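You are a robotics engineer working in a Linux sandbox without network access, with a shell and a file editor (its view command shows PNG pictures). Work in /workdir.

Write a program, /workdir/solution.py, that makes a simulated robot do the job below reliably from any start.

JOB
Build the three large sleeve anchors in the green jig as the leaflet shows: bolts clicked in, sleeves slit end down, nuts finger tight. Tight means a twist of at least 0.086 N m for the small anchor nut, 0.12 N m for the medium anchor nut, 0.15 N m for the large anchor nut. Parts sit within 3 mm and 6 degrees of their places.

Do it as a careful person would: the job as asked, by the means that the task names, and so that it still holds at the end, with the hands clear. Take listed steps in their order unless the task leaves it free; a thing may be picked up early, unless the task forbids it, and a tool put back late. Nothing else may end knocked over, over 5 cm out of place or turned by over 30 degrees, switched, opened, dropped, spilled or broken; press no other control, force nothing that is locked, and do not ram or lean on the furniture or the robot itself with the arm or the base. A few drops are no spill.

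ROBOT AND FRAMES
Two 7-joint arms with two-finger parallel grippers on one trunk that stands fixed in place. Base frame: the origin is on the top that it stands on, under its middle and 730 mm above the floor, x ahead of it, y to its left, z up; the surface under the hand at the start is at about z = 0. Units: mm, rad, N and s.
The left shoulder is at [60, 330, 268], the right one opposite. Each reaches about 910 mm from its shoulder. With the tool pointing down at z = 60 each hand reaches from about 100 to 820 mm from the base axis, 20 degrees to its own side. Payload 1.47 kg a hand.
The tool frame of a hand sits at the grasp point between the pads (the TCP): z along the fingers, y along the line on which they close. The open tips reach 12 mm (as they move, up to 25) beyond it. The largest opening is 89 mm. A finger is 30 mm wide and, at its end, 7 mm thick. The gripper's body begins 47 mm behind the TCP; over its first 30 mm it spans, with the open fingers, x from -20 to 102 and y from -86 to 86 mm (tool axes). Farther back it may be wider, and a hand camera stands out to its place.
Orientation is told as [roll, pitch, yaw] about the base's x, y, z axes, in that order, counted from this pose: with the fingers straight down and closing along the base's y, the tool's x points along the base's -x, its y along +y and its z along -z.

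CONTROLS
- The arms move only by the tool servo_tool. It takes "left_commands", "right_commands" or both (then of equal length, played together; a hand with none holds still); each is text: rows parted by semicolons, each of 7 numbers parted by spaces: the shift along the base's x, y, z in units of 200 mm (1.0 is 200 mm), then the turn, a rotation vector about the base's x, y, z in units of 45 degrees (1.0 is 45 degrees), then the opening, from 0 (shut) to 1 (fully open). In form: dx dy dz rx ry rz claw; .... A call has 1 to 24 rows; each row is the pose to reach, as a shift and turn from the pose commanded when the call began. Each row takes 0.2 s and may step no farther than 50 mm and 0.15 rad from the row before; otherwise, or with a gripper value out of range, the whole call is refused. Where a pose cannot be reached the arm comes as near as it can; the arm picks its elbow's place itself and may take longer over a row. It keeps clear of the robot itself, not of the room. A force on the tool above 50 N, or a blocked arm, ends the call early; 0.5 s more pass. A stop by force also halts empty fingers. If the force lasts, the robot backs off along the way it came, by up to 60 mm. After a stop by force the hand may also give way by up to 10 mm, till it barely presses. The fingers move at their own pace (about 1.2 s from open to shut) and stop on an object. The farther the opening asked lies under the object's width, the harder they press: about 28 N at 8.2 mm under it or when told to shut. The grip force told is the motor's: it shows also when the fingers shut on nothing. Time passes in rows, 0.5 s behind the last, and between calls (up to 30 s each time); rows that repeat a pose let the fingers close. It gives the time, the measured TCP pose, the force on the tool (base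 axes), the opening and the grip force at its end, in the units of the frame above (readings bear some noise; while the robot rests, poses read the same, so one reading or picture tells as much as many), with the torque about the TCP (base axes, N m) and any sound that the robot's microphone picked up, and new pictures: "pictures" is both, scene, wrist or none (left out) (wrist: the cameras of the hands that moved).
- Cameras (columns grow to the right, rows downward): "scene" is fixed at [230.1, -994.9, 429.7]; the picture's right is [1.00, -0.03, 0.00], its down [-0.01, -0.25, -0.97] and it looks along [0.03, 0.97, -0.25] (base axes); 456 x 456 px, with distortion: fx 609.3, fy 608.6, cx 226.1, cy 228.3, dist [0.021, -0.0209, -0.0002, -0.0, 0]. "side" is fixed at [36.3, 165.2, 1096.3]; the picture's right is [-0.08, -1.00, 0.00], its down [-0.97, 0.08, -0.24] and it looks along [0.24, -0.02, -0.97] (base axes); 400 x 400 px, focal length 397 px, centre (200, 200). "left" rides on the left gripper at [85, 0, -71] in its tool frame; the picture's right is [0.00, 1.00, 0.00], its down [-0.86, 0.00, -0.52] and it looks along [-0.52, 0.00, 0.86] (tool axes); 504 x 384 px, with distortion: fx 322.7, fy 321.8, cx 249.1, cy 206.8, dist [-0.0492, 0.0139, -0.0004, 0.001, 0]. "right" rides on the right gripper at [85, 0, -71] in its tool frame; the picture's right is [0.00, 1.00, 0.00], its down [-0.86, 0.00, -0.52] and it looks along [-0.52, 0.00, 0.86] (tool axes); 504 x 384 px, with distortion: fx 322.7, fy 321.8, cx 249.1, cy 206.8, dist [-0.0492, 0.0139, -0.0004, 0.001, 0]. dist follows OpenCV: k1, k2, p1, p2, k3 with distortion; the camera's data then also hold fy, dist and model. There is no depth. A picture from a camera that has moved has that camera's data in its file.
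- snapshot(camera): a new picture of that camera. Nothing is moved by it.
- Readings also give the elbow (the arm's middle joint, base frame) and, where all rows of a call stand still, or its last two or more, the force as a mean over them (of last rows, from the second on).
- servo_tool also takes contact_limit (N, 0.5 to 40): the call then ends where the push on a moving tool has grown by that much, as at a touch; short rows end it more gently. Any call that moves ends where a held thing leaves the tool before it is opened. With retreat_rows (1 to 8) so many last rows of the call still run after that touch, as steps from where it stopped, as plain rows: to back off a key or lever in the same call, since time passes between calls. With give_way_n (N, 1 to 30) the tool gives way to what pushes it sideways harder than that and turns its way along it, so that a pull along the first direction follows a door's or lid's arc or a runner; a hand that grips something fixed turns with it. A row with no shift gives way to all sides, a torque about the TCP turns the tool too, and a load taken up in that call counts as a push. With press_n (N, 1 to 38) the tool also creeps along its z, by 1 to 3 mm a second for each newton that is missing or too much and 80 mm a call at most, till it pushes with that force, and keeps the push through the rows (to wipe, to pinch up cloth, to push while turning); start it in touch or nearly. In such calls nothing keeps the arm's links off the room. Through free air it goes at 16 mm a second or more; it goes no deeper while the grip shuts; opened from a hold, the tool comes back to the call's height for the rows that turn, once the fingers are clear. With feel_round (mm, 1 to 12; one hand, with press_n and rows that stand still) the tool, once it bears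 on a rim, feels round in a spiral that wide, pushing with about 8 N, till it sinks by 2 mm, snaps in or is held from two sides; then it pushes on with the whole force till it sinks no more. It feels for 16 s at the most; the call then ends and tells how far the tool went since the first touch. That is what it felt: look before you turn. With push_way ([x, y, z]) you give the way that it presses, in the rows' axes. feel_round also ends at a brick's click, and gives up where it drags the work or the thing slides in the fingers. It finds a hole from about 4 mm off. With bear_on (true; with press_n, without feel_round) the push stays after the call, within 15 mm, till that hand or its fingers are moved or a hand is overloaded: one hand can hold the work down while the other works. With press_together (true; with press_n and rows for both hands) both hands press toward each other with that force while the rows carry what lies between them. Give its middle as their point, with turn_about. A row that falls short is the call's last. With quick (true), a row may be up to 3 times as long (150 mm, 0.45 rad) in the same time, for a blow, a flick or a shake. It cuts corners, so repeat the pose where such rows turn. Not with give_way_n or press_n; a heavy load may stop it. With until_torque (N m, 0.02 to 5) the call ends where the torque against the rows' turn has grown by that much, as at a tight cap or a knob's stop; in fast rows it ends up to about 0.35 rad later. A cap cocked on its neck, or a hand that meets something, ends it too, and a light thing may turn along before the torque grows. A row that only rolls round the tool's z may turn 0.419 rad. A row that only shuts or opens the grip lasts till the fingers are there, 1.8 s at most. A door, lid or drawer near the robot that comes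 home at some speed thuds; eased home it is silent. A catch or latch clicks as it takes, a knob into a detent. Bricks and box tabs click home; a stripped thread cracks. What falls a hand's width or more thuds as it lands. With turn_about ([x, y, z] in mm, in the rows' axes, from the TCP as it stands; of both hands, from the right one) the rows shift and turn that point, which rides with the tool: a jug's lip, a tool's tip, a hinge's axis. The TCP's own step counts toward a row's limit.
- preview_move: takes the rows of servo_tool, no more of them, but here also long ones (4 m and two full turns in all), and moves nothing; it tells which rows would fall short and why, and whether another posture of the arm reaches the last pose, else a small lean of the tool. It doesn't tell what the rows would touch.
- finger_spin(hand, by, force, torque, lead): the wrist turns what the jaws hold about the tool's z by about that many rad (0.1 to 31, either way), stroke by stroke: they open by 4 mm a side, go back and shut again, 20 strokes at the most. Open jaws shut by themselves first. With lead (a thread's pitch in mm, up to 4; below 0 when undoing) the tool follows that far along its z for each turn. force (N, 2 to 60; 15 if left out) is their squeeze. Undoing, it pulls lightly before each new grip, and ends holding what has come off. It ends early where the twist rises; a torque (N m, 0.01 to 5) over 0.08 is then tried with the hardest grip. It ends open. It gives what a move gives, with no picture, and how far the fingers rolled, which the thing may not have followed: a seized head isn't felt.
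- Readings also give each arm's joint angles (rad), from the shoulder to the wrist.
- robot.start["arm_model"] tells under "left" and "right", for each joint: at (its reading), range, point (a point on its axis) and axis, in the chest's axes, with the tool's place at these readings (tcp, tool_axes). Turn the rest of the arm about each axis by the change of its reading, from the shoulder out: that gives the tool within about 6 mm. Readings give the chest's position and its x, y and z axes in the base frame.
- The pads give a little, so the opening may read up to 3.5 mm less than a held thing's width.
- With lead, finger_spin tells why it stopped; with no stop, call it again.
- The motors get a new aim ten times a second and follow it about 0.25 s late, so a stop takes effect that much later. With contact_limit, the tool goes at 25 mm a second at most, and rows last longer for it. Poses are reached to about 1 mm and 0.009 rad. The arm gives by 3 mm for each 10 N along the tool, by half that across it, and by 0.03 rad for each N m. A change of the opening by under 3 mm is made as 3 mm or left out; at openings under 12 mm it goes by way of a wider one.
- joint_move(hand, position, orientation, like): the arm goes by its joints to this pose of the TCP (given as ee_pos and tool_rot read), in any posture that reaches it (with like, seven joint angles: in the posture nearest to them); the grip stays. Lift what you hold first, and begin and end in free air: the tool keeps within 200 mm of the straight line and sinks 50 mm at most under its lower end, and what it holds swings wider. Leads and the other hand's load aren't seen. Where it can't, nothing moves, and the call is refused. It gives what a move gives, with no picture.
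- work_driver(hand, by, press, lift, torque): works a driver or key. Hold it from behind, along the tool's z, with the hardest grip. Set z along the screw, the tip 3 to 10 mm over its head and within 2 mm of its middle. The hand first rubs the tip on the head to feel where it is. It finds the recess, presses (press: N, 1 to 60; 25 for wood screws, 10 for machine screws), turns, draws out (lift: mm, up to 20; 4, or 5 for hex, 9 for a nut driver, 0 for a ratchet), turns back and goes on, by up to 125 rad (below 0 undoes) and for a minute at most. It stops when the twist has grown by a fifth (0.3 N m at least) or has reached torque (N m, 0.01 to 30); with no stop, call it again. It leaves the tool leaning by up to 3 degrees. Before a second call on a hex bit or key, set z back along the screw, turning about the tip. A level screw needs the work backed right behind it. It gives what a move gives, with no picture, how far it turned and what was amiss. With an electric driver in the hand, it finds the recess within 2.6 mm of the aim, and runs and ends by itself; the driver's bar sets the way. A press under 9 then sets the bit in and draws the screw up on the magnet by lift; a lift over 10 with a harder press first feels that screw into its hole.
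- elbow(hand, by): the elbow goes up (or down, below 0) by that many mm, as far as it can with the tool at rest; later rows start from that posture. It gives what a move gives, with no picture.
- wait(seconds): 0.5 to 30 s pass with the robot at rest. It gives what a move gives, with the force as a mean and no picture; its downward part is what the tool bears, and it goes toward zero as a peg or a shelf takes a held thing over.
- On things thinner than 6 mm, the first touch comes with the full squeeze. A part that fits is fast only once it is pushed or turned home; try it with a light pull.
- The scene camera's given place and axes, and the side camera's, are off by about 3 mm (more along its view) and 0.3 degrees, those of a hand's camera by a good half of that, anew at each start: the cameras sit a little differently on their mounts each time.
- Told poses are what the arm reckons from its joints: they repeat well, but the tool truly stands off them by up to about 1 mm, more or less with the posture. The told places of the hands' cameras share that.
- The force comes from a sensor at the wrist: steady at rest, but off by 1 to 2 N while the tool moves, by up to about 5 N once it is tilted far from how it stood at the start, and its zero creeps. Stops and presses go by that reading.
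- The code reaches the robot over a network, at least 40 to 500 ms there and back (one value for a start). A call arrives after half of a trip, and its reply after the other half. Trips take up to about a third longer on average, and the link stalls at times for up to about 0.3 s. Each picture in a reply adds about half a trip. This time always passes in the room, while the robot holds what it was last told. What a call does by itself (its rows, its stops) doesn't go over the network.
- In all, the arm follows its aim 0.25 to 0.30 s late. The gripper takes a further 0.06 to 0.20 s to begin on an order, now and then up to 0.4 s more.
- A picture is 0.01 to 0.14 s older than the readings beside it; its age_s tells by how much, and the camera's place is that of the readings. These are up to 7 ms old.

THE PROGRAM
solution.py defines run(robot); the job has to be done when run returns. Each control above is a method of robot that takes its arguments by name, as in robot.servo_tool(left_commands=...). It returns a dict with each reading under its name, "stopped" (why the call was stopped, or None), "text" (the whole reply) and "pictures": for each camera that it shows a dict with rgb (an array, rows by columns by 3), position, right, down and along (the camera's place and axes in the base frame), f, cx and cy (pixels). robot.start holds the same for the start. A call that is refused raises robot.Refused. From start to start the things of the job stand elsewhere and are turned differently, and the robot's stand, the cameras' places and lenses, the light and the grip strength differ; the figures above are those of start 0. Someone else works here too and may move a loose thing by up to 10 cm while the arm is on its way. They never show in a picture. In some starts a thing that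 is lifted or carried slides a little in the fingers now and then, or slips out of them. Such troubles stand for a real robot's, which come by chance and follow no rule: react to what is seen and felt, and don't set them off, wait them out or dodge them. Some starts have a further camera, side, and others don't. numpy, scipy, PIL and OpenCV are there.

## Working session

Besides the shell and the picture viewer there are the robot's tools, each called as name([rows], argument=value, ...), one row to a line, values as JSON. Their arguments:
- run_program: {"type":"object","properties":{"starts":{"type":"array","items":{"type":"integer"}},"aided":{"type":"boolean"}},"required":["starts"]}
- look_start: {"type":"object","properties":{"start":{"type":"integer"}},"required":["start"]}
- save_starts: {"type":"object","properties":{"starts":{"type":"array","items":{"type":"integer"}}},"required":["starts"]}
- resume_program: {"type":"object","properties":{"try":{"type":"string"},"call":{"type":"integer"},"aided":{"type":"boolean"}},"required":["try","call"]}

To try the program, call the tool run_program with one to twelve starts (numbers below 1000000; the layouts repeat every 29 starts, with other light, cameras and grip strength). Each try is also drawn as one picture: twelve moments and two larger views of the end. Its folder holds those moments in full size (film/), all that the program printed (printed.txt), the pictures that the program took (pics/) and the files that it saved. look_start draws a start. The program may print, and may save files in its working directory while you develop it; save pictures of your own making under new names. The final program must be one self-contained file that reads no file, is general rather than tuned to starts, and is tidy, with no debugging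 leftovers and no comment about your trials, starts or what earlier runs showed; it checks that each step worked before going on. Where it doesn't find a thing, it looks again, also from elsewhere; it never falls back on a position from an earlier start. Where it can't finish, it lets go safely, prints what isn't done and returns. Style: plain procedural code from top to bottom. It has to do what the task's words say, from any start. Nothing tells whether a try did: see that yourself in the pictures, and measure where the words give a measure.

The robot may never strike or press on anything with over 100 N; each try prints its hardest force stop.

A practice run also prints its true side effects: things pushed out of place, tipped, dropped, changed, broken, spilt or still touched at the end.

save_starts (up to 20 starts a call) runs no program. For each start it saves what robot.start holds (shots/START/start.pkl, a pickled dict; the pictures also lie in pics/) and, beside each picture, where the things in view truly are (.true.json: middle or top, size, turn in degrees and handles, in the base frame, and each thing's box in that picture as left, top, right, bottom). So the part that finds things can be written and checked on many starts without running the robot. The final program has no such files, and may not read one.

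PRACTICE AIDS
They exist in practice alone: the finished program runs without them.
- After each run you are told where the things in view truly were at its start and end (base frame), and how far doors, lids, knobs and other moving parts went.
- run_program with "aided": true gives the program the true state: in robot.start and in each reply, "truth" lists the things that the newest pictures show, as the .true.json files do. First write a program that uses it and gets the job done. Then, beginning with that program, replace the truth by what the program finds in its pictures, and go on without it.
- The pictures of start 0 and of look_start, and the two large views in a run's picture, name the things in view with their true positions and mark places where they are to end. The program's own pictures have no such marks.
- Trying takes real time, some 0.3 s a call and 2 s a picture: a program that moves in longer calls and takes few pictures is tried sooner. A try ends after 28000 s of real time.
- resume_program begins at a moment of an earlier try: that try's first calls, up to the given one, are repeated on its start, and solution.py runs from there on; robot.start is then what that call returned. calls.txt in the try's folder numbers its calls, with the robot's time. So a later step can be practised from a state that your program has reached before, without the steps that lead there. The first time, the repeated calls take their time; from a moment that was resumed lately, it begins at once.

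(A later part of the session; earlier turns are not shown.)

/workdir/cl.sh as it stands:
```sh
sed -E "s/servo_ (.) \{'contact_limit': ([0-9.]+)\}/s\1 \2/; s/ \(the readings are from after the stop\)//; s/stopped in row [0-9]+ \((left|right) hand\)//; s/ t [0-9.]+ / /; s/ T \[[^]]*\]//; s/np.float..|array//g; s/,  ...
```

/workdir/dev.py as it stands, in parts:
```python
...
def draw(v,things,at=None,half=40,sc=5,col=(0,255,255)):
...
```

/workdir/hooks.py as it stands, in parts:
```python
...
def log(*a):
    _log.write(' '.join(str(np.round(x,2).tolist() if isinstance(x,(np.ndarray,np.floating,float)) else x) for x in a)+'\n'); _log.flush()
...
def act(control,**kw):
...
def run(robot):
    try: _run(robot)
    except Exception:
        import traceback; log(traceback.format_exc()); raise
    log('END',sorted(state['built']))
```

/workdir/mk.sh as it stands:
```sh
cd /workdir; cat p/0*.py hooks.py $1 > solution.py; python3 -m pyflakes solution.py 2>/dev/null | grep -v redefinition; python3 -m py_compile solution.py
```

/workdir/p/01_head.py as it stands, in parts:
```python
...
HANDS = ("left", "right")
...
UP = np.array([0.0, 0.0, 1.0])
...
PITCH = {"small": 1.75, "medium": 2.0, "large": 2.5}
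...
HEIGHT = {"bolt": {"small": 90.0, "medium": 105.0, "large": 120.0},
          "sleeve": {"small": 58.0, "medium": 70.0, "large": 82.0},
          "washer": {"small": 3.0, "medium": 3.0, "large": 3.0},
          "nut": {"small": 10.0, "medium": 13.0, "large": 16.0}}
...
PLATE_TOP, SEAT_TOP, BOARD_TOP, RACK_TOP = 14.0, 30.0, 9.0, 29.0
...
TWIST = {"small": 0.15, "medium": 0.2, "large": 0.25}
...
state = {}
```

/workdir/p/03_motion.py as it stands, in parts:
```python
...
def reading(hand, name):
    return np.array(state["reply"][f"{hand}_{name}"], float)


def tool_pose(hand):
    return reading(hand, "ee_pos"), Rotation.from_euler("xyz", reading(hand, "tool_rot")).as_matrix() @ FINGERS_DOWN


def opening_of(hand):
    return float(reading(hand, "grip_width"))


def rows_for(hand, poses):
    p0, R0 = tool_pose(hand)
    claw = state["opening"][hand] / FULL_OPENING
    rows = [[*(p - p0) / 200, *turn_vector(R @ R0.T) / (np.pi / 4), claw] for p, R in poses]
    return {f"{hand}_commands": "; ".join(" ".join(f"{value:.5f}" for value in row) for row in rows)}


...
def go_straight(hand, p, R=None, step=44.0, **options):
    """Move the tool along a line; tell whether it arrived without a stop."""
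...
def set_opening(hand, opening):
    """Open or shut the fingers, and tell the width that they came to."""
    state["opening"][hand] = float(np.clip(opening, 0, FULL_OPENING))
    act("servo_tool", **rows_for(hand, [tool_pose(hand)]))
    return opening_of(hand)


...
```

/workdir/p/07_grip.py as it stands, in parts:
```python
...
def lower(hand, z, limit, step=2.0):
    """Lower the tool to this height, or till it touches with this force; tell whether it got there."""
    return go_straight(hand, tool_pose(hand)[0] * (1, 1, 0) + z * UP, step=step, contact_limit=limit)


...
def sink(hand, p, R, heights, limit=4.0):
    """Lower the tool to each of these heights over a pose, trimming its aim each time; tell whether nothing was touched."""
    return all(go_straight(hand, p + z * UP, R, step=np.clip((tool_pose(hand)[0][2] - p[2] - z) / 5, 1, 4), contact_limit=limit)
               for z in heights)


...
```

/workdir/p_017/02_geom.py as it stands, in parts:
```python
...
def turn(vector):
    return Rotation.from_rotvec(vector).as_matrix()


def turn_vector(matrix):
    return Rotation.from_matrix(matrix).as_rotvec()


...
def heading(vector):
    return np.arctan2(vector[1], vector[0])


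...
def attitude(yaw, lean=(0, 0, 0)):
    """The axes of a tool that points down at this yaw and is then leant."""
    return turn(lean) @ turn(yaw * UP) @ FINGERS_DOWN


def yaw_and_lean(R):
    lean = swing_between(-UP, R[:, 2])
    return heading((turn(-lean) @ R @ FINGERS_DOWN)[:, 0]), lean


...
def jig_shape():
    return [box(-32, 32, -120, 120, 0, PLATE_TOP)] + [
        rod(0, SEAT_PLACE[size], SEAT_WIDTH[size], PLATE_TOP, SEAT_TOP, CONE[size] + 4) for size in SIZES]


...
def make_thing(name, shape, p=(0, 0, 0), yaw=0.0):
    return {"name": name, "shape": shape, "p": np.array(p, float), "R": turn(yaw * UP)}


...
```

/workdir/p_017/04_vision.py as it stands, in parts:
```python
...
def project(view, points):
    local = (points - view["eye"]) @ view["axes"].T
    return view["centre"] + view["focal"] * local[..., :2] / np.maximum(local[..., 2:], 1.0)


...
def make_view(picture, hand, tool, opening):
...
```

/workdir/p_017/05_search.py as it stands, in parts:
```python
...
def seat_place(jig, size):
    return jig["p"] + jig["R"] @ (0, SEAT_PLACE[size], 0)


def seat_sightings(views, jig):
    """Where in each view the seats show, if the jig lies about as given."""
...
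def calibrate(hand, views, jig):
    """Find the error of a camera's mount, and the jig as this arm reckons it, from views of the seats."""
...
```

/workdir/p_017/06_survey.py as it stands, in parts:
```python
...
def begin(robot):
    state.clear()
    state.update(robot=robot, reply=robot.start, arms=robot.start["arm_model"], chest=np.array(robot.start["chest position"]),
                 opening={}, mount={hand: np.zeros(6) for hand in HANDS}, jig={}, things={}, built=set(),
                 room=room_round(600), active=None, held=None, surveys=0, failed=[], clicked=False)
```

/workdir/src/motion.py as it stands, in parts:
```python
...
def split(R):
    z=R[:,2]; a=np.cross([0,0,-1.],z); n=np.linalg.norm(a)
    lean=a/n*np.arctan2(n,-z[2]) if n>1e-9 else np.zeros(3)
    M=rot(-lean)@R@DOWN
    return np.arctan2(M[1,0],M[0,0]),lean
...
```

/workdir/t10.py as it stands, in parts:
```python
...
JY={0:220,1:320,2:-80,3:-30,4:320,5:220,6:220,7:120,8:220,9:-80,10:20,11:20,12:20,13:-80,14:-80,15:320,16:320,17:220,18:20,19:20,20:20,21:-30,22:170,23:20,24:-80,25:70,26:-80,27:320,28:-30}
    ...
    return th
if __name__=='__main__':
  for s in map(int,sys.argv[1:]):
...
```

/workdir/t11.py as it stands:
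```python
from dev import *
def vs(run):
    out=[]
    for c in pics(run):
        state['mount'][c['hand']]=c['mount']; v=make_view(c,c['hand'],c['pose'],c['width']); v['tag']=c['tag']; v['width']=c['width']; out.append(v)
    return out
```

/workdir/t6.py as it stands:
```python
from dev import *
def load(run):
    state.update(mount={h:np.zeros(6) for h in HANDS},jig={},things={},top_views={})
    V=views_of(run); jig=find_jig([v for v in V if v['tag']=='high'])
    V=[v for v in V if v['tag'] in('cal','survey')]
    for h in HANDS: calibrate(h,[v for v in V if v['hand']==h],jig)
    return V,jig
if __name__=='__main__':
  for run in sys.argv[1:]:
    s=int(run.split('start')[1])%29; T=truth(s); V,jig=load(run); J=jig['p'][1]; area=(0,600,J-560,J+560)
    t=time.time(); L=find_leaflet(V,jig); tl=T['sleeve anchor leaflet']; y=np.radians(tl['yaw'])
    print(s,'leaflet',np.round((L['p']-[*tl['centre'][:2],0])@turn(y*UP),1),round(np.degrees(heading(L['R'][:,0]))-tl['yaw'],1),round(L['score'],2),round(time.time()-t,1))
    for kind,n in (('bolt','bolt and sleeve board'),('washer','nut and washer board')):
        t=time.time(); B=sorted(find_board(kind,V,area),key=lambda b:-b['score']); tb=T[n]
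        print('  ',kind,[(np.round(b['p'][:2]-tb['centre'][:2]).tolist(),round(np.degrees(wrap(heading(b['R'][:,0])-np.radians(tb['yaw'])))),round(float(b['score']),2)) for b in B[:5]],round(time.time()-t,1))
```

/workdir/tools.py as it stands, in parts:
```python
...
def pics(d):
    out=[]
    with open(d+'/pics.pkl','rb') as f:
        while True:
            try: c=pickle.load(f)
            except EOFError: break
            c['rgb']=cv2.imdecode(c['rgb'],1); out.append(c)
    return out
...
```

```bash
cd /workdir && cat > t15.py <<'E'
from t10 import *
from t11 import vs
def cal(run,verbose=False):
    s=int(run.split('start')[1])%29
    state['mount']={h:np.zeros(6) for h in HANDS}; state['jig']={}
    P=[c for c in pics(run) if c['tag']=='survey']
    V=[make_view(c,c['hand'],c['pose'],c['width']) for c in P]
    jig=make_thing('jig',jig_shape(),(240 if s==25 else 290,JY[s],0))
    txt=run[-11:]
    for h in HANDS:
        own=[v for v in V if v['hand']==h]
        S=seat_sightings(own,jig)
        calibrate(h,own,jig); J=state['jig'][h]
        res=np.array([project(v,seat_place(J,z)+SEAT_TOP*UP)-px for _,v,z,px in S])
        txt+=f" | {h[0]} n{len(S)} rms{np.sqrt((res**2).mean()):.2f} d{np.round(J['p']-jig['p'],1)} y{heading(J['R'][:,0])*85:.1f} m{np.round(state['mount'][h]*[1,1,1,1e3,1e3,1e3],1)}"
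        if verbose:
            for (_,v,z,px),r in zip(S,res): print(h,np.round(v['tool'][0]),round(yaw_and_lean(v['tool'][1])[0],1),z,np.round(px),np.round(r,2))
    print(re.sub(' +',' ',txt),flush=True)
import re
if __name__=='__main__':
    cal('runs/019_start30',True)
    for r in sorted(glob.glob('runs/019*')+glob.glob('runs/017*')):
        if os.path.exists(r+'/pics.pkl'): cal(r)
E
python3 t15.py
```

```text
left [287. 316. 165.] -0.9 large [180. 235.] [-0.47 -0.07]
left [287. 316. 165.] -0.9 medium [252. 159.] [-0.99  0.31]
left [287. 316. 200.] -2.4 large [318. 204.] [ 0.01 -0.89]
left [287. 316. 200.] -2.4 medium [245. 140.] [ 0.26 -0.32]
left [287. 316. 200.] -2.4 small [154.  60.] [-0.46 -0.33]
left [288. 316. 165.] 2.3 large [335.  63.] [ 0.28 -0.12]
left [288. 316. 165.] 2.3 medium [243. 164.] [ 0.26 -0.26]
left [288. 316. 165.] 2.3 small [175. 239.] [-0.07  0.36]
left [288. 316. 200.] 0.7 large [159.  69.] [0.09 0.02]
left [288. 316. 200.] 0.7 medium [250. 146.] [ 0.01 -0.02]
left [288. 316. 200.] 0.7 small [322. 207.] [0.15 0.36]
left [300. 175. 270.] -1.6 large [234.  51.] [0.02 1.49]
left [300. 315. 270.] -1.6 large [237. 193.] [ 0.47 -0.01]
left [300. 315. 270.] -1.6 medium [235. 115.] [0.21 0.61]
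left [300. 455. 270.] -1.6 large [241. 286.] [-0.18 -0.73]
left [300. 455. 270.] -1.6 medium [240. 234.] [-0.3  -0.41]
left [300. 455. 270.] -1.6 small [238. 168.] [-0.23  0.04]
left [300. 596. 270.] -1.6 small [239. 269.] [ 0.11 -0.04]
left [300. 456. 271.] 1.6 small [260.  59.] [0.27 1.5 ]
left [300. 315. 270.] 1.6 medium [259. 121.] [-0.63  1.21]
left [300. 315. 270.] 1.6 small [258. 197.] [-0.3   0.51]
left [300. 176. 270.] 1.6 large [259. 174.] [-0.11 -0.6 ]
left [300. 176. 270.] 1.6 medium [258. 238.] [ 0.01 -0.16]
left [300. 176. 270.] 1.6 small [257. 289.] [0.2  0.19]
left [300.  36. 270.] 1.6 large [257. 272.] [ 0.54 -0.87]
right [288. 236. 165.] 0.4 large [246. 161.] [-0.11 -0.26]
right [288. 236. 165.] 0.4 medium [354. 203.] [-0.14 -0.13]
right [288. 236. 165.] 0.4 small [447. 239.] [-0.02  0.05]
right [288. 236. 200.] -1.2 large [250. 143.] [0.35 0.05]
right [288. 236. 165.] -2.8 large [251. 156.] [ 0.09 -0.15]
right [288. 236. 165.] -2.8 medium [124. 107.] [-0.1   0.05]
right [288. 236. 200.] 2.0 large [248. 138.] [0.08 0.3 ]
right [288. 236. 200.] 2.0 medium [210. 223.] [0.04 0.15]
right [288. 236. 200.] 2.0 small [181. 286.] [-0.05 -0.  ]
019_start30 | l n25 rms0.51 d[-1.4 -1.7 -0. ] y-0.3 m[ 1.4 -1.2 -2.8 -2.5 0.1 -4.3] | r n9 rms0.15 d[ 0. -0.2 0.1] y-0.3 m[ 0.7 -0.9 2. 3. -0.3 0. ]
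017_start13 | l n15 rms0.15 d[-0.1 -0.8 -0. ] y-0.4 m[-1.2 -0.3 -1.5 1.7 -2. -2.1] | r n19 rms0.16 d[ 0.3 -0. -0. ] y-0.0 m[-0.3 2.6 1.7 0.9 -0.4 0.3]
017_start15 | l n26 rms0.33 d[-0. 0.4 0.1] y0.1 m[ 2.1 -0.9 1.5 3.3 -1.6 -0.3] | r n9 rms0.11 d[-0.9 0.8 0.1] y0.3 m[-0.4 -0.8 0.2 -0.6 0.7 0.3]
017_start18 | l n19 rms0.22 d[-0.2 0.3 0.1] y0.1 m[-0.7 -0.3 1.4 2.2 3. -5.2] | r n15 rms0.20 d[-0.3 0.1 0. ] y0.2 m[ 1.1 1.3 2.5 -0.4 -1.2 0.1]
017_start19 | l n19 rms0.37 d[ 0.3 -0.3 -0.1] y0.0 m[-0.9 1.8 0.5 0.8 -3.3 -1.1] | r n15 rms0.26 d[ 0.6 0.1 -0.1] y0.3 m[ 0.3 0.4 -0. 3.6 -0.3 -1.4]
/017_start2 | l n15 rms0.17 d[ 0.1 -0.1 -0. ] y-0.0 m[-0.9 0.5 0.6 -1.7 -1.7 -2.4] | r n19 rms0.15 d[0. 0.9 0.1] y0.2 m[ 0.1 -1. 1.4 -1.3 -2.5 1. ]
017_start20 | l n19 rms0.25 d[-0.2 -0.3 -0.1] y0.0 m[-0.6 -0.6 -2.3 0.2 0. -0.8] | r n15 rms0.20 d[ 0.1 -0.3 0. ] y0.0 m[ 0.3 0. 0.5 -1.1 -1.9 2.9]
017_start25 | l n19 rms0.21 d[ 0.2 -0.2 0.1] y-0.1 m[ 1.5 -0.7 1.4 -2.6 -1. -4.2] | r n15 rms0.23 d[-0.3 -0.6 0.1] y0.0 m[ 2.2 -0.2 3.5 -0.2 1.4 1. ]
/017_start6 | l n23 rms0.27 d[-0.8 -0.1 -0.2] y-0.0 m[-2. 2. -2.2 2. 0.7 -1.2] | r n11 rms0.16 d[-0.2 0.1 0. ] y-0.0 m[ 0.2 0.8 2.6 -2.6 -0.6 -0.1]
/017_start7 | l n19 rms0.19 d[ 0.1 -0.1 0.1] y-0.1 m[-0.5 -1.5 0.2 2.9 0.4 -1.6] | r n15 rms0.17 d[ 0.4 -0.2 -0.1] y-0.0 m[ 2.7 0.8 -1.5 -0.5 -2.3 -0.7]
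/017_start8 | l n23 rms0.22 d[-0.5 -0.3 -0. ] y-0.0 m[-0.8 0.9 0.1 0.1 -0.7 -1.6] | r n11 rms0.21 d[-0. -0.4 0. ] y-0.1 m[ 2.2 -1.3 -1.1 -1.7 -0.6 -0.4]
019_start30 | l n25 rms0.51 d[-1.4 -1.7 -0. ] y-0.3 m[ 1.4 -1.2 -2.8 -2.5 0.1 -4.3] | r n9 rms0.15 d[ 0. -0.2 0.1] y-0.3 m[ 0.7 -0.9 2. 3. -0.3 0. ]
019_start33 | l n26 rms0.20 d[0.3 0. 0. ] y0.1 m[ 0.1 -0.6 -0.1 -0.6 3.1 -0.6] | r n9 rms0.15 d[0.3 0.5 0.1] y0.2 m[-0.7 1. 2.5 -1.2 0.1 -0.2]
019_start34 | l n23 rms0.20 d[-0.1 -0.8 0. ] y-0.0 m[ 0.9 0.6 1.3 1.5 -4.4 5.5] | r n11 rms0.22 d[ 0.1 -0.5 -0.1] y0.0 m[ 1.5 2.3 -0.4 2.2 1.9 -0.8]
019_start36 | l n19 rms0.16 d[0.1 0.2 0. ] y0.0 m[ 0.1 1.2 2.3 1.8 -0. 0.4] | r n15 rms0.14 d[0.2 0.2 0. ] y-0.1 m[ 0.9 -0.2 0.2 1.4 -1. -1.9]
019_start38 | l n15 rms0.28 d[ 0.2 -0.2 -0.1] y0.2 m[ 1.1 1.4 -0. 1.3 -3.1 -0.5] | r n19 rms0.21 d[ 0.7 0.1 -0. ] y-0.1 m[-1. 0.1 0.4 -0.9 -6.9 0.4]
019_start39 | l n19 rms0.16 d[-0.4 0.4 -0.1] y0.1 m[-1.3 -0.1 -3. 4.7 -5.2 0.6] | r n15 rms0.17 d[-0.2 -0.4 -0. ] y-0.0 m[ 1.4 0.7 0.3 0.3 -1.9 -0.2]
019_start40 | l n19 rms0.23 d[-0.1 0.1 0.1] y0.1 m[-1.1 0.6 2.7 -1.5 -4.9 1.3] | r n15 rms0.17 d[ 0.3 -0.2 0. ] y0.1 m[-0.2 -0.4 -0. -0.6 -0.4 -0.5]
019_start41 | l n19 rms0.22 d[0.1 0. 0.1] y0.1 m[ 1.7 -1.6 0.3 0.3 -3.2 0.1] | r n15 rms0.20 d[-0.1 -0.4 -0.1] y-0.1 m[ 0.6 0.9 -1. 0.5 0.4 -0.8]
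019_start43 | l n15 rms0.16 d[ 0.1 -0.2 -0.1] y0.1 m[ 0.8 0.1 -1.7 -0. 0.7 0.4] | r n19 rms0.25 d[-0.4 -0.4 -0.1] y-0.1 m[ 1.5 1.8 0.9 0.8 1.1 -1.3]
019_start45 | l n26 rms0.28 d[-0.6 -0.2 0. ] y-0.2 m[-1.3 -0.2 0.7 1.1 -0.6 -1. ] | r n9 rms0.13 d[-0.4 -0.1 -0.1] y-0.0 m[ 0.9 0.4 -0.9 3.4 0.9 0.8]
019_start46 | l n23 rms0.21 d[ 0.4 0.4 -0.1] y-0.0 m[ 0.1 0.2 -3.1 3.8 -0.6 1.2] | r n11 rms0.17 d[ 0. 0.1 -0.1] y0.1 m[ 0. 2.2 -0.2 0.6 -2.7 0.9]
019_start48 | l n19 rms0.23 d[-0.3 -0.6 0.1] y-0.2 m[-0.3 -1.8 -0.3 4.5 2. -2.1] | r n15 rms0.17 d[-0.2 0.5 -0. ] y0.2 m[ 0.6 -1.5 -2.5 5.9 0.5 -1. ]
```

```bash
cd /workdir && grep -h "^nut on" runs/01[679]*/log.txt | tr -d '[],' | awk '{printf "%s ", $5}'; echo; for s in 34 39 46 48; do tail -1 runs/019_start$s/log.txt | cut -c1-100; done; free -g | head -2; cat > t16.py <<'E'
from t11 import *
V=vs('runs/019_start30')
ims=[draw(V[i],[],(290,235,134),50,4) for i in (72,75,76,77)]
cv2.imwrite('v/a.png',np.hstack(ims)[...,::-1])
E
python3 t16.py
```

```text
-1.41 -1.29 -2.93 -5.93 -0.01 -0.67 -4.07 -1.85 -0.21 -5.06 -0.5 -1.54 -5.01 -1.25 -2.55 -4.25 -1.75 -0.24 -5.31 -2.91 -0.89 -5.33 -2.45 -5.04 -0.79 -2.26 0.9 -5.5 -2.3 -0.3 -4.55 -1.8 -0.2 -4.9 -1.7 -0.4 -5.17 -1.8 -0.47 -1.6 -0.6 -5.26 -6.0 -1.6 -0.6 -4.7 -1.8 -0.7 
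  pic 23 survey
  pic 23 survey
  pic 23 survey
  pic 23 survey
               total        used        free      shared  buff/cache   available
Mem:               3           0           2           0           0           3
```

View /workdir/v/a.png

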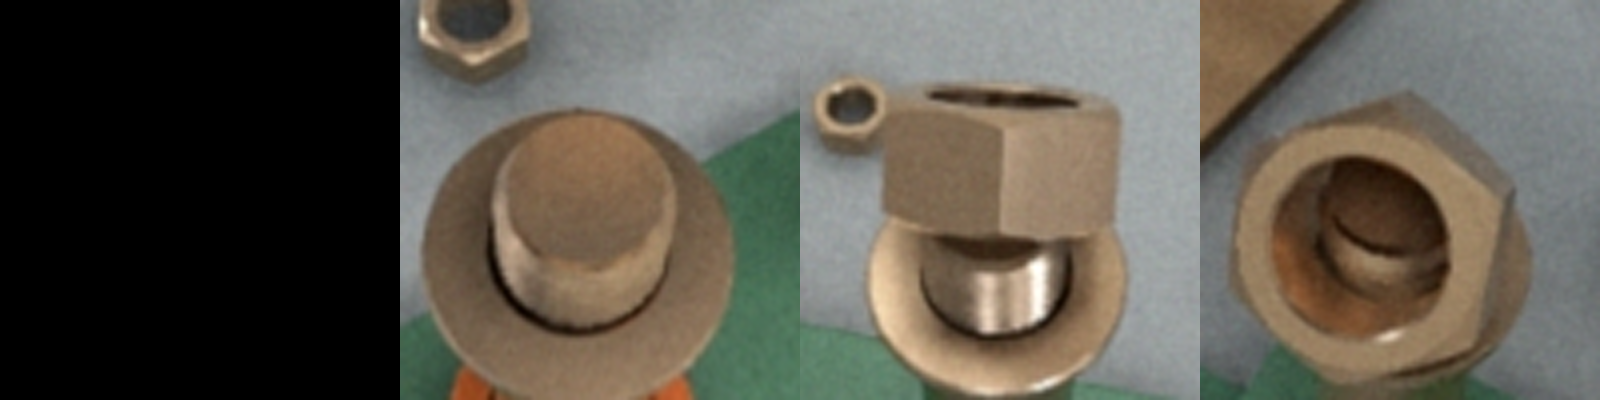

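```bash
cd /workdir && grep -A4 -E "^hold (small|medium) nut" runs/019_start38/log.txt | sh cl.sh | cut -c1-100 | grep -E "hold|aim|servo"; cat > ex.py <<'E'
def run(robot):
    begin(robot); h=min(HANDS,key=lambda h:tool_pose(h)[0][2]); state['opening'][h]=0
    w=opening_of(h); size='large' if w>27 else 'medium' if w>21 else 'small'
    p0,R=tool_pose(h); R=attitude(yaw_and_lean(R)[0])
    entry=PLATE_TOP+HEIGHT['bolt'][size]-(PLATE_TOP+18+HEIGHT['sleeve'][size]+3)
    p=p0-(entry+18)*UP
    log(size,p,entry)
    for off in [(0,0),(-1,-1),(1.5,1.5),(3,0),(0,-3),(-2,2)]:
        q=p+(*off,0)
        go_straight(h,q+(entry+10)*UP,R,step=12.0); sink(h,q,R,entry+np.array([7,3]))
        lower(h,p[2]+entry-7,3.0,0.7); a=tool_pose(h)[0]-p-entry*UP
        r=act("servo_tool", **rows_for(h, [tool_pose(h)] * 2), press_n=6.0, feel_round=4.0, push_way=[0, 0, -1])
        log('RES',off,'touch',a,'felt',tool_pose(h)[0]-p-entry*UP,reading(h,'contact_force'))
        ok=go_straight(h,tool_pose(h)[0]*(1,1,0)+(p[2]+entry+8)*UP,step=1.5,contact_limit=12.0)
        log('RES lifted',ok,tool_pose(h)[0]-p-entry*UP,reading(h,'contact_force'))
        if not ok: break
E
sh mk.sh ex.py
```

```text
hold medium nut [0.0,-1.1] 0.89 0.91
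aim [290.42,-80.2,132.69] -2.36 [0.0,-0.0,0.0]
 #374 servo_ r [291.0,-80.8,164.6] [0.005,0.007,-2.354] F [-0.6,0.8,-0.2] w 24.1 28.1
hold small nut [0.5,-1.6] 0.82 0.9
aim [290.6,4.64,120.09] -2.09 [0.0,-0.0,0.0]
 #407 servo_ r [290.7,4.6,149.3] [0.005,0.0,-2.089] F [-0.3,1.1,-0.1] w 18.8 27.7
```

resume_program(try="019_start30", call=344)

```text
start 30: the program ran to its end; ended at 789 s after 36 calls; force stops 0; side effects: sa nut large is still touched; picture: runs/020_start30/film.png
truly, at the start (base frame, mm): small slit sleeve middle [366.0, 354.0, 29.0], turned -35.0 degrees; small anchor washer middle [203.0, -19.0, 19.0], turned -99.0 degrees; medium slit sleeve middle [188.0, 393.0, 35.0], turned 90.0 degrees; medium anchor washer middle [224.0, 111.0, 19.0], turned -99.0 degrees; large slit sleeve middle [362.0, 447.0, 41.0], turned 149.0 degrees; large anchor washer middle [214.0, 46.0, 19.0], turned -99.0 degrees; small cone bolt middle [214.0, 567.0, 54.0], turned -117.0 degrees; small anchor nut middle [389.0, 297.0, 5.0], turned -120.0 degrees; medium cone bolt middle [265.0, 664.0, 62.0], turned -117.0 degrees; medium anchor nut middle [198.0, 263.0, 6.0], turned 61.0 degrees; large cone bolt middle [239.0, 615.0, 69.0], turned -117.0 degrees; large anchor nut middle [406.0, 168.0, 8.0], turned -129.0 degrees; bolt and sleeve board middle [208.0, 632.0, 15.0], turned -117.0 degrees; nut and washer board middle [179.0, 51.0, 11.0], turned -99.0 degrees
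truly, at the end (base frame, mm): small slit sleeve middle [290.0, 405.0, 61.0], turned -26.0 degrees; small anchor washer middle [290.0, 405.0, 92.0], turned -1.0 degrees; medium slit sleeve middle [290.0, 320.0, 67.0], turned 46.0 degrees; medium anchor washer middle [290.0, 320.0, 104.0], turned -41.0 degrees; large slit sleeve middle [290.0, 235.0, 73.0], turned 105.0 degrees; large anchor washer middle [290.0, 234.0, 116.0], turned -70.0 degrees; small cone bolt middle [290.0, 405.0, 59.0], turned -151.0 degrees; small anchor nut middle [389.0, 297.0, 5.0], turned -120.0 degrees; medium cone bolt middle [290.0, 320.0, 67.0], turned -165.0 degrees; medium anchor nut middle [198.0, 263.0, 6.0], turned 61.0 degrees; large cone bolt middle [290.0, 235.0, 74.0], turned 156.0 degrees; large anchor nut middle [290.0, 236.0, 149.0], turned -120.0 degrees; nut and washer board middle [179.0, 51.0, 11.0], turned -99.0 degrees; sleeve anchor leaflet middle [580.0, 394.0, 133.0], turned -89.0 degrees; bolt and sleeve board middle [208.0, 631.0, 15.0], turned -117.0 degrees
```

```bash
cd /workdir; grep -E "RES|press_n" runs/020_start30/log.txt | sh cl.sh | sed -E "s/\{'press_n.*\]\}//" | cut -c1-330
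```

```text
 #5 servo_ l  [289.0,235.3,153.7] [0.0,0.001,2.62] F [0.9,-0.5,0.4] w 30.0 28.1 the left tool went since the first touch: [0.4,1.0,-7.2] : it sank and bears again,or is held from two sides
RES (0,0) touch [0.5,0.1,0.2] felt [1.1,1.4,-7.3] [0.9,-0.5,0.4]
RES lifted True [1.1,1.5,8.0] [0.1,0.1,-0.6]
 #11 servo_ l  [289.0,234.9,154.0] [-0.002,0.003,2.62] F [1.0,-0.5,0.7] w 30.0 27.7 the left tool went since the first touch: [1.8,2.3,-8.5] : it sank and bears again,or is held from two sides
RES (-1,-1) touch [-1.1,-1.0,1.1] felt [1.1,1.0,-7.0] [1.0,-0.5,0.7]
RES lifted True [0.8,1.4,7.6] [0.0,-0.2,-0.3]
 #17 servo_ l  [289.0,235.1,153.9] [0.0,0.005,2.602] F [0.6,-1.5,0.3] w 30.0 28.1 the left tool went since the first touch: [-0.3,0.1,0.0] : it sank and bears again,or is held from two sides
RES (1.5,1.5) touch [1.1,1.1,-7.1] felt [1.1,1.2,-7.1] [0.6,-1.5,0.3]
RES lifted True [1.0,1.4,8.3] [0.0,-0.1,-0.7]
 #23 servo_ l  [289.0,235.2,153.9] [0.0,0.004,2.618] F [0.5,-0.4,0.6] w 30.0 27.2 the left tool went since the first touch: [-1.3,0.8,-7.7] : it sank and bears again,or is held from two sides
RES (3,0) touch [2.2,0.2,0.8] felt [1.1,1.3,-7.1] [0.5,-0.4,0.6]
RES lifted True [0.8,1.6,8.2] [-0.2,0.1,-0.6]
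 #29 servo_ l  [288.8,235.0,154.3] [-0.009,0.002,2.618] F [0.2,-0.1,0.6] w 30.0 27.6 the left tool went since the first touch: [0.4,4.7,-8.5] : it sank and bears again,or is held from two sides
RES (0,-3) touch [0.2,-3.3,1.6] felt [0.9,1.1,-6.7] [0.2,-0.1,0.6]
RES lifted True [0.6,1.2,7.5] [-0.2,0.0,-0.5]
 #35 servo_ l  [288.8,235.3,154.2] [0.0,0.009,2.618] F [0.9,-0.4,0.8] w 30.0 28.1 the left tool went since the first touch: [2.2,0.2,-8.4] : it sank and bears again,or is held from two sides
RES (-2,2) touch [-2.1,1.5,1.6] felt [0.9,1.4,-6.8] [0.9,-0.4,0.8]
RES lifted True [1.6,2.1,8.0] [-0.1,0.1,-0.4]
```

```bash
cd /workdir && cat >> ex.py <<'E'
    go_straight(h,p+(entry+3)*UP,R,step=2.0); lower(h,p[2]+entry-7,3.0,0.7)
    act("servo_tool", **rows_for(h, [tool_pose(h)] * 2), press_n=6.0, feel_round=4.0, push_way=[0, 0, -1])
    for i in range(6):
        r=act("finger_spin", hand=h, by=12.0, lead=PITCH[size], torque=TWIST[size]); log('RES spun',tool_pose(h)[0]-p)
        if r['stopped']: break
    a,B=tool_pose(h); set_opening(h,0)
    for sign in (1,-1):
      for k in range(1,7):
        go_straight(h,a,B@turn(sign*0.015*k*UP)); log('RES twist',sign,k,turn_vector(tool_pose(h)[1]@B.T)[2],reading(h,'wrist_torque'))
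      go_straight(h,a,B)
    for i in range(6):
        r=act("finger_spin", hand=h, by=-12.0, lead=-PITCH[size], force=40.0); log('RES undone',tool_pose(h)[0]-p,opening_of(h))
        if opening_of(h)<1.2*w: break
    go_straight(h,tool_pose(h)[0]+20*UP,step=4.0,contact_limit=15.0)
E
sh mk.sh ex.py
```

```text
(no output)
```

resume_program(try="019_start38", call=407)

```text
start 38: the program ran to its end; ended at 1665 s after 63 calls; force stops 0; side effects: sa nut small is still touched; picture: runs/021_start38/film.png
truly, at the start (base frame, mm): small slit sleeve middle [203.0, 268.0, 29.0], turned -144.0 degrees; small anchor washer middle [274.0, -441.0, 19.0], turned -93.0 degrees; medium slit sleeve middle [290.0, 332.0, 35.0], turned -117.0 degrees; medium anchor washer middle [280.0, -309.0, 19.0], turned -93.0 degrees; large slit sleeve middle [452.0, 270.0, 41.0], turned -41.0 degrees; large anchor washer middle [277.0, -375.0, 19.0], turned -93.0 degrees; small cone bolt middle [345.0, 145.0, 54.0], turned -90.0 degrees; small anchor nut middle [414.0, -110.0, 5.0], turned -6.0 degrees; medium cone bolt middle [345.0, 255.0, 62.0], turned -90.0 degrees; medium anchor nut middle [365.0, -212.0, 6.0], turned 10.0 degrees; large cone bolt middle [345.0, 200.0, 69.0], turned -90.0 degrees; large anchor nut middle [124.0, -78.0, 8.0], turned -91.0 degrees; sleeve anchor leaflet middle [570.0, 14.0, 133.0], turned -88.0 degrees; bolt and sleeve board middle [310.0, 200.0, 15.0], turned -90.0 degrees; nut and washer board middle [242.0, -373.0, 11.0], turned -93.0 degrees
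truly, at the end (base frame, mm): small slit sleeve middle [290.0, 5.0, 61.0], turned 150.0 degrees; small anchor washer middle [290.0, 6.0, 92.0], turned 137.0 degrees; medium slit sleeve middle [290.0, -80.0, 67.0], turned 165.0 degrees; medium anchor washer middle [290.0, -79.0, 104.0], turned -47.0 degrees; large slit sleeve middle [290.0, -165.0, 73.0], turned -25.0 degrees; large anchor washer middle [290.0, -165.0, 116.0], turned -48.0 degrees; small cone bolt middle [290.0, 5.0, 59.0], turned -120.0 degrees; small anchor nut middle [290.0, 5.0, 133.0], turned 0.0 degrees; medium cone bolt middle [290.0, -80.0, 67.0], turned -135.0 degrees; medium anchor nut middle [290.0, -80.0, 111.0], turned 63.0 degrees; large cone bolt middle [290.0, -165.0, 74.0], turned -135.0 degrees; large anchor nut middle [290.0, -165.0, 125.0], turned -34.0 degrees; bolt and sleeve board middle [309.0, 200.0, 15.0], turned -90.0 degrees; sleeve anchor leaflet middle [570.0, 14.0, 133.0], turned -88.0 degrees; nut and washer board middle [242.0, -373.0, 11.0], turned -93.0 degrees
```

```bash
cd /workdir && grep -E "RES|finger_|finger " runs/021_start38/log.txt | sh cl.sh | sed -E "s/\{'by.*\} //" | cut -c1-260; tail -1 runs/021_start38/log.txt | sh cl.sh
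```

```text
RES (0,0) touch [0.3,0.2,-0.5] felt [-0.5,0.0,-0.6] [7.3,-1.6,4.2]
RES lifted True [-6.0,1.5,4.3] [-0.3,1.1,-0.2]
RES (-1,-1) touch [-0.2,-0.9,-0.4] felt [-0.7,0.2,-0.8] [6.1,-12.8,9.5]
RES lifted True [-4.9,5.3,5.0] [-0.5,1.2,0.0]
RES (1.5,1.5) touch [2.1,2.2,-0.1] felt [-0.4,-0.7,-1.1] [-1.6,-6.9,8.6]
RES lifted True [-1.6,1.6,4.3] [-0.4,1.2,0.1]
RES (3,0) touch [3.0,0.4,-0.4] felt [-0.4,-0.2,-1.6] [-1.1,-9.2,6.8]
RES lifted True [-0.5,3.2,7.0] [0.0,0.9,0.4]
RES (0,-3) touch [-0.7,-1.7,-1.2] felt [-1.4,-1.6,-1.3] [1.6,-0.3,5.3]
RES lifted True [-4.1,-2.0,4.7] [-0.2,1.0,0.1]
RES (-2,2) touch [-1.9,2.3,-0.7] felt [-0.5,-1.1,-1.7] [-0.6,0.2,0.9]
RES lifted True [-0.6,-1.3,8.2] [-0.3,0.9,0.3]
 #40 finger r [290.9,5.2,124.8] [-0.012,-0.012,1.625] F [-0.7,1.0,-0.1] w 29.0 0.2 fingers rolled: 12.008 strokes: 5
RES spun [0.4,0.7,4.6]
 #41 finger r [290.9,4.7,121.7] [-0.019,0.007,2.197] F [-0.5,1.0,0.2] w 29.0 0.0 fingers rolled: 12.008 strokes: 5
RES spun [0.4,0.2,1.5]
 #42 finger r [290.6,4.6,119.1] [-0.019,0.028,2.757] F [-0.5,0.9,0.2] w 29.0 0.0 fingers rolled: 12.008 strokes: 5
RES spun [0.1,0.1,-1.1]
 #43 finger r [290.6,4.8,119.0] [-0.009,0.026,2.753] F [-0.6,1.1,0.4] w 29.0 0.0 fingers rolled: 0.803 strokes: 2 stopped: the twist at the wrist rose to the torque asked for
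RES spun [0.1,0.3,-1.2]
RES twist 1 1 -0.01 [-0.14,-0.11,0.17]
RES twist 1 2 -0.03 [-0.15,-0.1,0.13]
RES twist 1 3 -0.04 [-0.14,-0.07,0.18]
RES twist 1 4 -0.07 [-0.28,-0.05,0.16]
RES twist 1 5 -0.07 [-0.17,-0.05,0.14]
RES twist 1 6 -0.09 [-0.17,-0.06,0.21]
RES twist -1 1 0.02 [-0.04,-0.08,-0.06]
RES twist -1 2 0.02 [-0.12,-0.09,-0.05]
RES twist -1 3 0.05 [-0.14,-0.1,-0.05]
RES twist -1 4 0.06 [-0.13,-0.08,-0.05]
RES twist -1 5 0.08 [0.04,-0.14,-0.03]
RES twist -1 6 0.09 [-0.12,-0.05,-0.07]
 #59 finger r [290.3,5.3,121.8] [0.019,-0.023,-0.965] F [-0.6,1.2,0.3] w 29.0 0.1 fingers rolled: -12.008 strokes: 6
RES undone [-0.2,0.8,1.6] 29.0
 #60 finger r [290.3,4.8,125.0] [0.024,-0.007,-1.527] F [-0.6,0.8,0.4] w 29.0 0.2 fingers rolled: -12.008 strokes: 5
RES undone [-0.2,0.3,4.8] 29.0
 #61 finger r [290.3,4.6,128.0] [0.019,0.012,-2.103] F [-0.8,0.5,0.4] w 29.0 0.0 fingers rolled: -12.008 strokes: 6
RES undone [-0.2,0.1,7.8] 29.0
 #62 finger r [290.8,5.2,133.3] [-0.009,-0.019,0.515] F [-1.1,0.8,0.2] w 19.1 28.0 fingers rolled: -2.618 strokes: 2 stopped: it has come off its thread and is still held
RES undone [0.3,0.7,13.1] 19.1
 #63 sr 15.0 [290.5,4.3,153.5] [-0.009,-0.019,0.515] F [-0.9,0.5,0.1] w 19.1 27.6
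```

```bash
cd /workdir && grep -E "press_n" runs/021_start38/log.txt | sed -E "s/\{'press_n.*\]\}//; s/the right tool went since the first touch//" | cut -c1-260; grep -B1 "press_n" runs/021_start38/log.txt | grep -v press_n | grep -oE " t [0-9.]+" | tr '\n' ' '; grep -hE "press_n" runs/01[79]*/log.txt | sed -E "s/.* F (\[[^]]*\]).* w ([0-9.]+) .*first touch:(.*)/\1 \2 \3/" | cut -c1-110 | head -40
```

```text
  #5 servo_ r  t 1149.9 [290.0, 4.5, 130.6] [0.007, 0.015, -2.095] F [7.3, -1.6, 4.2] T [-0.15, -0.21, 0.02] w 18.8 27.7 : [-1.1, -0.2, -0.3]
  #11 servo_ r  t 1176.1 [289.8, 4.7, 130.4] [0.011, -0.016, -2.103] F [6.1, -12.8, 9.5] T [-0.35, -0.18, 0.01] w 18.8 28.1 : [-0.7, 1.1, -0.3]
  #17 servo_ r  t 1202.4 [290.1, 3.8, 130.1] [0.004, 0.007, -2.091] F [-1.6, -6.9, 8.6] T [-0.25, -0.1, 0.02] w 18.8 27.8 : [-2.7, -3.5, -1.1]
  #23 servo_ r  t 1229.2 [290.1, 4.3, 129.6] [0.009, -0.009, -2.098] F [-1.1, -9.2, 6.8] T [-0.39, -0.04, 0.03] w 18.8 28.0 : [-3.8, -1.4, -1.0]
  #29 servo_ r  t 1255.6 [289.1, 2.9, 129.9] [0.021, 0.012, -2.075] F [1.6, -0.3, 5.3] T [-0.11, -0.08, 0.02] w 18.8 27.5 : [-1.1, 0.3, -0.2]
  #35 servo_ r  t 1273.8 [290.0, 3.4, 129.5] [0.005, -0.001, -2.094] F [-0.6, 0.2, 0.9] T [-0.14, 0.02, 0.03] w 18.8 28.0 : [0.8, -4.3, -0.9] stopped in row 2 (right hand): it sank and bears again, or is held from two sides
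  #39 servo_ r  t 1287.1 [290.3, 3.4, 129.6] [-0.005, 0.009, -2.082] F [-0.4, 1.9, 0.3] T [-0.05, -0.06, 0.03] w 18.8 28.2 : [-0.1, -0.5, -0.1] stopped in row 2 (right hand): it sank and bears again, or is held from two sides
 t 1132.5  t 1158.7  t 1185.0  t 1211.8  t 1238.1  t 1265.0  t 1280.9 [4.0, -5.9, 6.6] 12.0  [-2.2, 1.1, -1.8]
[-0.1, 1.1, -0.1] 29.3  [-0.3, -1.5, -0.2] stopped in row 2 (right hand): it sank and bears again, or is held 
[-0.4, -0.4, 5.5] 19.6  [0.5, -0.3, -1.2]
[-1.2, 1.4, 1.4] 23.6  [0.0, -1.4, 0.0] stopped in row 2 (left hand): it sank and bears again, or is held from
[-1.6, 1.7, 7.0] 19.5  [0.9, -0.4, -1.1]
[-0.2, 0.0, 0.8] 36.0  [-0.3, -0.1, -17.6] stopped in row 2 (right hand): it sank and bears again, or is held 
[-1.6, 1.1, 6.3] 19.6  [0.6, 0.0, -1.1]
[2.6, -1.0, 7.7] 11.5  [0.2, -0.9, -1.4]
[-2.0, 0.8, 5.0] 19.6  [0.3, -0.1, -1.2]
[-0.8, 0.4, 7.2] 19.5  [0.4, 0.7, -1.2]
[-1.3, 1.6, 7.3] 15.5  [0.4, -0.3, -1.4]
[3.1, -8.0, 7.8] 11.6  [0.0, 3.2, -1.9]
[-0.5, 0.0, 2.3] 29.7  [-0.3, 0.2, -15.7] stopped in row 2 (left hand): it sank and bears again, or is held fr
[0.3, -0.3, 5.6] 15.6  [-0.4, 0.1, -1.4]
[0.5, -0.8, 6.6] 11.6  [4.0, 2.1, -1.9]
  #181 servo_ l {'press_n': 8.0, 'feel_round': 4.0, 'push_way': [0, 0, -1]} t 384.3 [288.7, 234.5, 131.3] [-0.
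[-0.2, 1.6, 0.7] 15.6  [-0.4, 0.1, -0.3] stopped in row 2 (left hand): it sank and bears again, or is held fro
[-0.3, 0.0, 0.4] 36.0  [0.1, 0.9, -19.4] stopped in row 2 (left hand): it sank and bears again, or is held fro
[-0.1, 0.0, 0.5] 29.1  [0.6, 0.6, -15.7] stopped in row 2 (left hand): it sank and bears again, or is held fro
[-0.4, 1.4, 0.3] 23.2  [-0.1, 0.0, -0.2] stopped in row 2 (left hand): it sank and bears again, or is held fro
[4.3, -2.3, 6.7] 11.7  [-1.8, 0.8, -1.7]
[-0.1, 0.7, -0.4] 15.9  [-0.3, -0.7, 0.0] stopped in row 2 (left hand): it sank and bears again, or is held fr
  #193 servo_ l {'press_n': 8.0, 'feel_round': 4.0, 'push_way': [0, 0, -1]} t 409.0 [290.5, -80.1, 101.6] [0.0
[-0.3, 1.4, 0.3] 35.6  [-0.4, -1.2, -0.2] stopped in row 2 (right hand): it sank and bears again, or is held f
[0.0, 1.0, 0.8] 23.8  [-0.8, -1.4, -0.2] stopped in row 2 (right hand): it sank and bears again, or is held fr
[-1.0, -0.2, 3.9] 19.6  [1.3, -0.5, -1.1]
[0.0, -0.6, 0.8] 23.7  [-1.3, -1.1, 0.0] stopped in row 2 (right hand): it sank and bears again, or is held fr
[-1.5, -2.3, 6.7] 15.5  [0.2, 0.8, -1.5]
[0.1, -0.4, 0.6] 16.0  [-0.5, -0.8, -0.2] stopped in row 2 (left hand): it sank and bears again, or is held fr
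```

```bash
cd /workdir && awk '/== large sleeve/{n++} /== medium sleeve/{exit} n>=1' runs/019_start40/log.txt | grep -v "  pic" | sh cl.sh | sed -E 's/ F \[[^]]*\]//; s/([0-9]\.[0-9])[0-9]{4,}/\1/g; s/hand out of reach,approached as far as the arm can//' | awk '!/joint_ [lr] \[(2[56][0-9]\.[0-9],[-0-9.]+,2[45][0-9])/' | cut -c1-190 | head -70
```

```text
== large sleeve
 #152 servo_ l [290.1,105.7,163.8] [0.002,0.002,-0.527] w 38.8 0.2
 #153 joint_ l [212.6,263.8,192.2] [-0.003,0.0,2.091] w 38.8 0.1
 #155 joint_ l [166.2,351.8,135.6] [0.003,-0.504,-2.878] w 38.8 0.1
slit large sleeve 1.0 0.4
refit large sleeve [162.56,349.91,-0.08] [161.96,350.01,0.03] 1.0 1.08
grip left [166.24,351.16,74.13] -2.88 [-0.13,0.48,0.0]
 #157 servo_ l [166.7,350.8,125.4] [-0.007,-0.494,-2.878] w 38.8 0.0
 #158 sl 4.0 [166.4,350.8,89.2] [0.001,-0.508,-2.882] w 38.8 0.1
 #159 sl 4.0 [166.1,351.9,80.9] [0.004,-0.497,-2.883] w 38.8 0.1
 #160 sl 4.0 [166.3,350.6,74.5] [0.004,-0.497,-2.883] w 38.8 0.1
 #161 servo_ l [166.4,350.8,73.7] [0.002,-0.497,-2.883] w 23.9 27.5
 #162 servo_ l [166.0,350.6,80.0] [0.004,-0.497,-2.883] w 23.9 27.8 left : row 1 (row 1: the arm would meet the robot's body; short by 6.0 mm and 0.0 rad)
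MISSED [-0.24,-0.56,5.87] 23.9
 #163 servo_ l [166.2,350.6,80.4] [0.004,-0.497,-2.883] w 38.8 0.1
 #164 servo_ l [166.1,351.6,135.6] [-0.009,-0.499,-2.878] w 38.8 0.1
== large sleeve
 #165 servo_ l [166.2,351.5,135.6] [-0.008,-0.503,-2.878] w 38.8 0.1
 #166 joint_ l [210.5,363.4,167.3] [-0.004,-0.002,-2.88] w 38.8 0.2
 REFUSED joint_move [165.7,347.8,135.4] it found no way there; nothing moved
 #169 joint_ l [187.2,350.2,147.1] [-0.049,-0.253,3.025] w 38.8 0.0
 REFUSED joint_move [165.7,347.8,135.4] it found no way there; nothing moved
 #171 joint_ l [176.3,347.7,141.1] [-0.042,-0.377,2.831] w 38.8 0.0
 REFUSED joint_move [165.7,347.8,135.4] it found no way there; nothing moved
 #173 joint_ l [171.3,348.2,138.3] [-0.024,-0.434,2.726] w 38.8 0.1
 REFUSED joint_move [165.7,347.8,135.4] it found no way there; nothing moved
 TRAVEL FAILED left [165.79,347.8,135.48] 2.62 [0.25,0.43,-0.0]
== large sleeve
 #175 servo_ l [171.3,348.2,138.3] [-0.024,-0.434,2.728] w 38.8 0.1
 #176 joint_ l [210.6,337.6,167.3] [0.002,0.003,2.88] w 38.8 0.0
 REFUSED joint_move [164.1,353.8,135.4] it found no way there; nothing moved
 #179 joint_ l [184.1,352.9,147.6] [0.087,-0.241,-2.765] w 38.8 0.1
 REFUSED joint_move [164.1,353.8,135.4] it found no way there; nothing moved
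 #181 joint_ l [173.1,354.9,140.6] [0.063,-0.374,-2.433] w 38.8 0.1
 REFUSED joint_move [164.1,353.8,135.4] it found no way there; nothing moved
 #183 joint_ l [168.3,355.1,137.5] [0.038,-0.438,-2.269] w 38.8 0.0
 REFUSED joint_move [164.1,353.8,135.4] it found no way there; nothing moved
 TRAVEL FAILED left [164.18,353.85,135.48] -2.09 [-0.43,0.25,0.0]
== large sleeve
 #185 servo_ l [168.3,355.2,137.5] [0.038,-0.436,-2.271] w 38.8 0.1
 #186 joint_ l [211.9,263.7,192.3] [-0.001,-0.002,2.091] w 38.8 0.1
 #188 joint_ l [166.6,351.5,135.7] [-0.004,-0.501,-2.871] w 38.8 0.1
slit large sleeve 1.0 0.4
refit large sleeve [161.96,350.01,0.03] [162.28,349.79,0.0] 1.0 1.08
grip left [166.55,350.93,74.1] -2.88 [-0.13,0.48,0.0]
 #190 servo_ l [166.6,351.3,125.5] [0.009,-0.503,-2.892] w 38.8 0.0
 #191 sl 4.0 [166.0,350.4,88.8] [-0.002,-0.501,-2.878] w 38.8 0.1
 #192 sl 4.0 [166.7,350.7,81.5] [0.0,-0.494,-2.878] w 38.8 0.1
 #193 sl 4.0 [167.2,351.1,74.0] [-0.002,-0.503,-2.878] w 38.8 0.1
 #194 servo_ l [167.2,351.0,74.0] [-0.002,-0.503,-2.878] w 23.9 27.9
 #195 servo_ l [166.0,351.7,133.9] [-0.002,-0.499,-2.878] w 0.0 11.1 : the held thing left the tool
 #196 joint_ l [311.4,-43.9,237.5] [0.0,-0.506,0.789] w 0.0 22.1
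SLIPPED
 #197 servo_ l [311.2,-43.0,237.8] [-0.002,-0.506,0.784] w 38.8 0.0
 #198 servo_ l [311.2,-43.0,237.8] [-0.002,-0.506,0.782] w 38.8 0.0
== large sleeve
 #215 joint_ l [460.0,329.4,717.6] [-0.005,0.998,3.135] w 38.8 0.0
stock jig:0.77 leaflet:1.10 bolt board:0.80 washer board:1.11 large bolt:0.85 medium bolt:0.79 small bolt:0.69 large washer:1.18 medium washer:1.05 small washer:0.93 medium sleeve:1.07 large
== large sleeve
 #228 joint_ r [459.5,-330.5,718.2] [0.003,0.997,-3.14] w 88.9 0.0
 #229 servo_ l [459.9,330.0,718.3] [-0.005,0.996,3.135] w 38.8 0.1
 #230 joint_ l [212.5,263.1,192.0] [-0.002,0.002,2.093] w 38.8 0.0
 #232 joint_ l [166.3,351.5,135.4] [0.0,-0.505,-2.88] w 38.8 0.1
slit large sleeve 1.0 0.4
refit large sleeve [162.64,349.83,0.01] [162.51,349.93,0.0] 1.0 1.1
grip left [166.78,351.07,74.1] -2.88 [-0.13,0.48,0.0]
 #234 servo_ l [167.3,350.9,125.6] [0.001,-0.492,-2.884] w 38.8 0.1
 #235 sl 4.0 [166.6,350.9,89.0] [0.0,-0.503,-2.878] w 38.8 0.1
 #236 sl 4.0 [167.1,350.9,81.2] [0.0,-0.501,-2.878] w 38.8 0.1
 #237 sl 4.0 [167.0,351.1,74.3] [0.0,-0.501,-2.878] w 38.8 0.1
```

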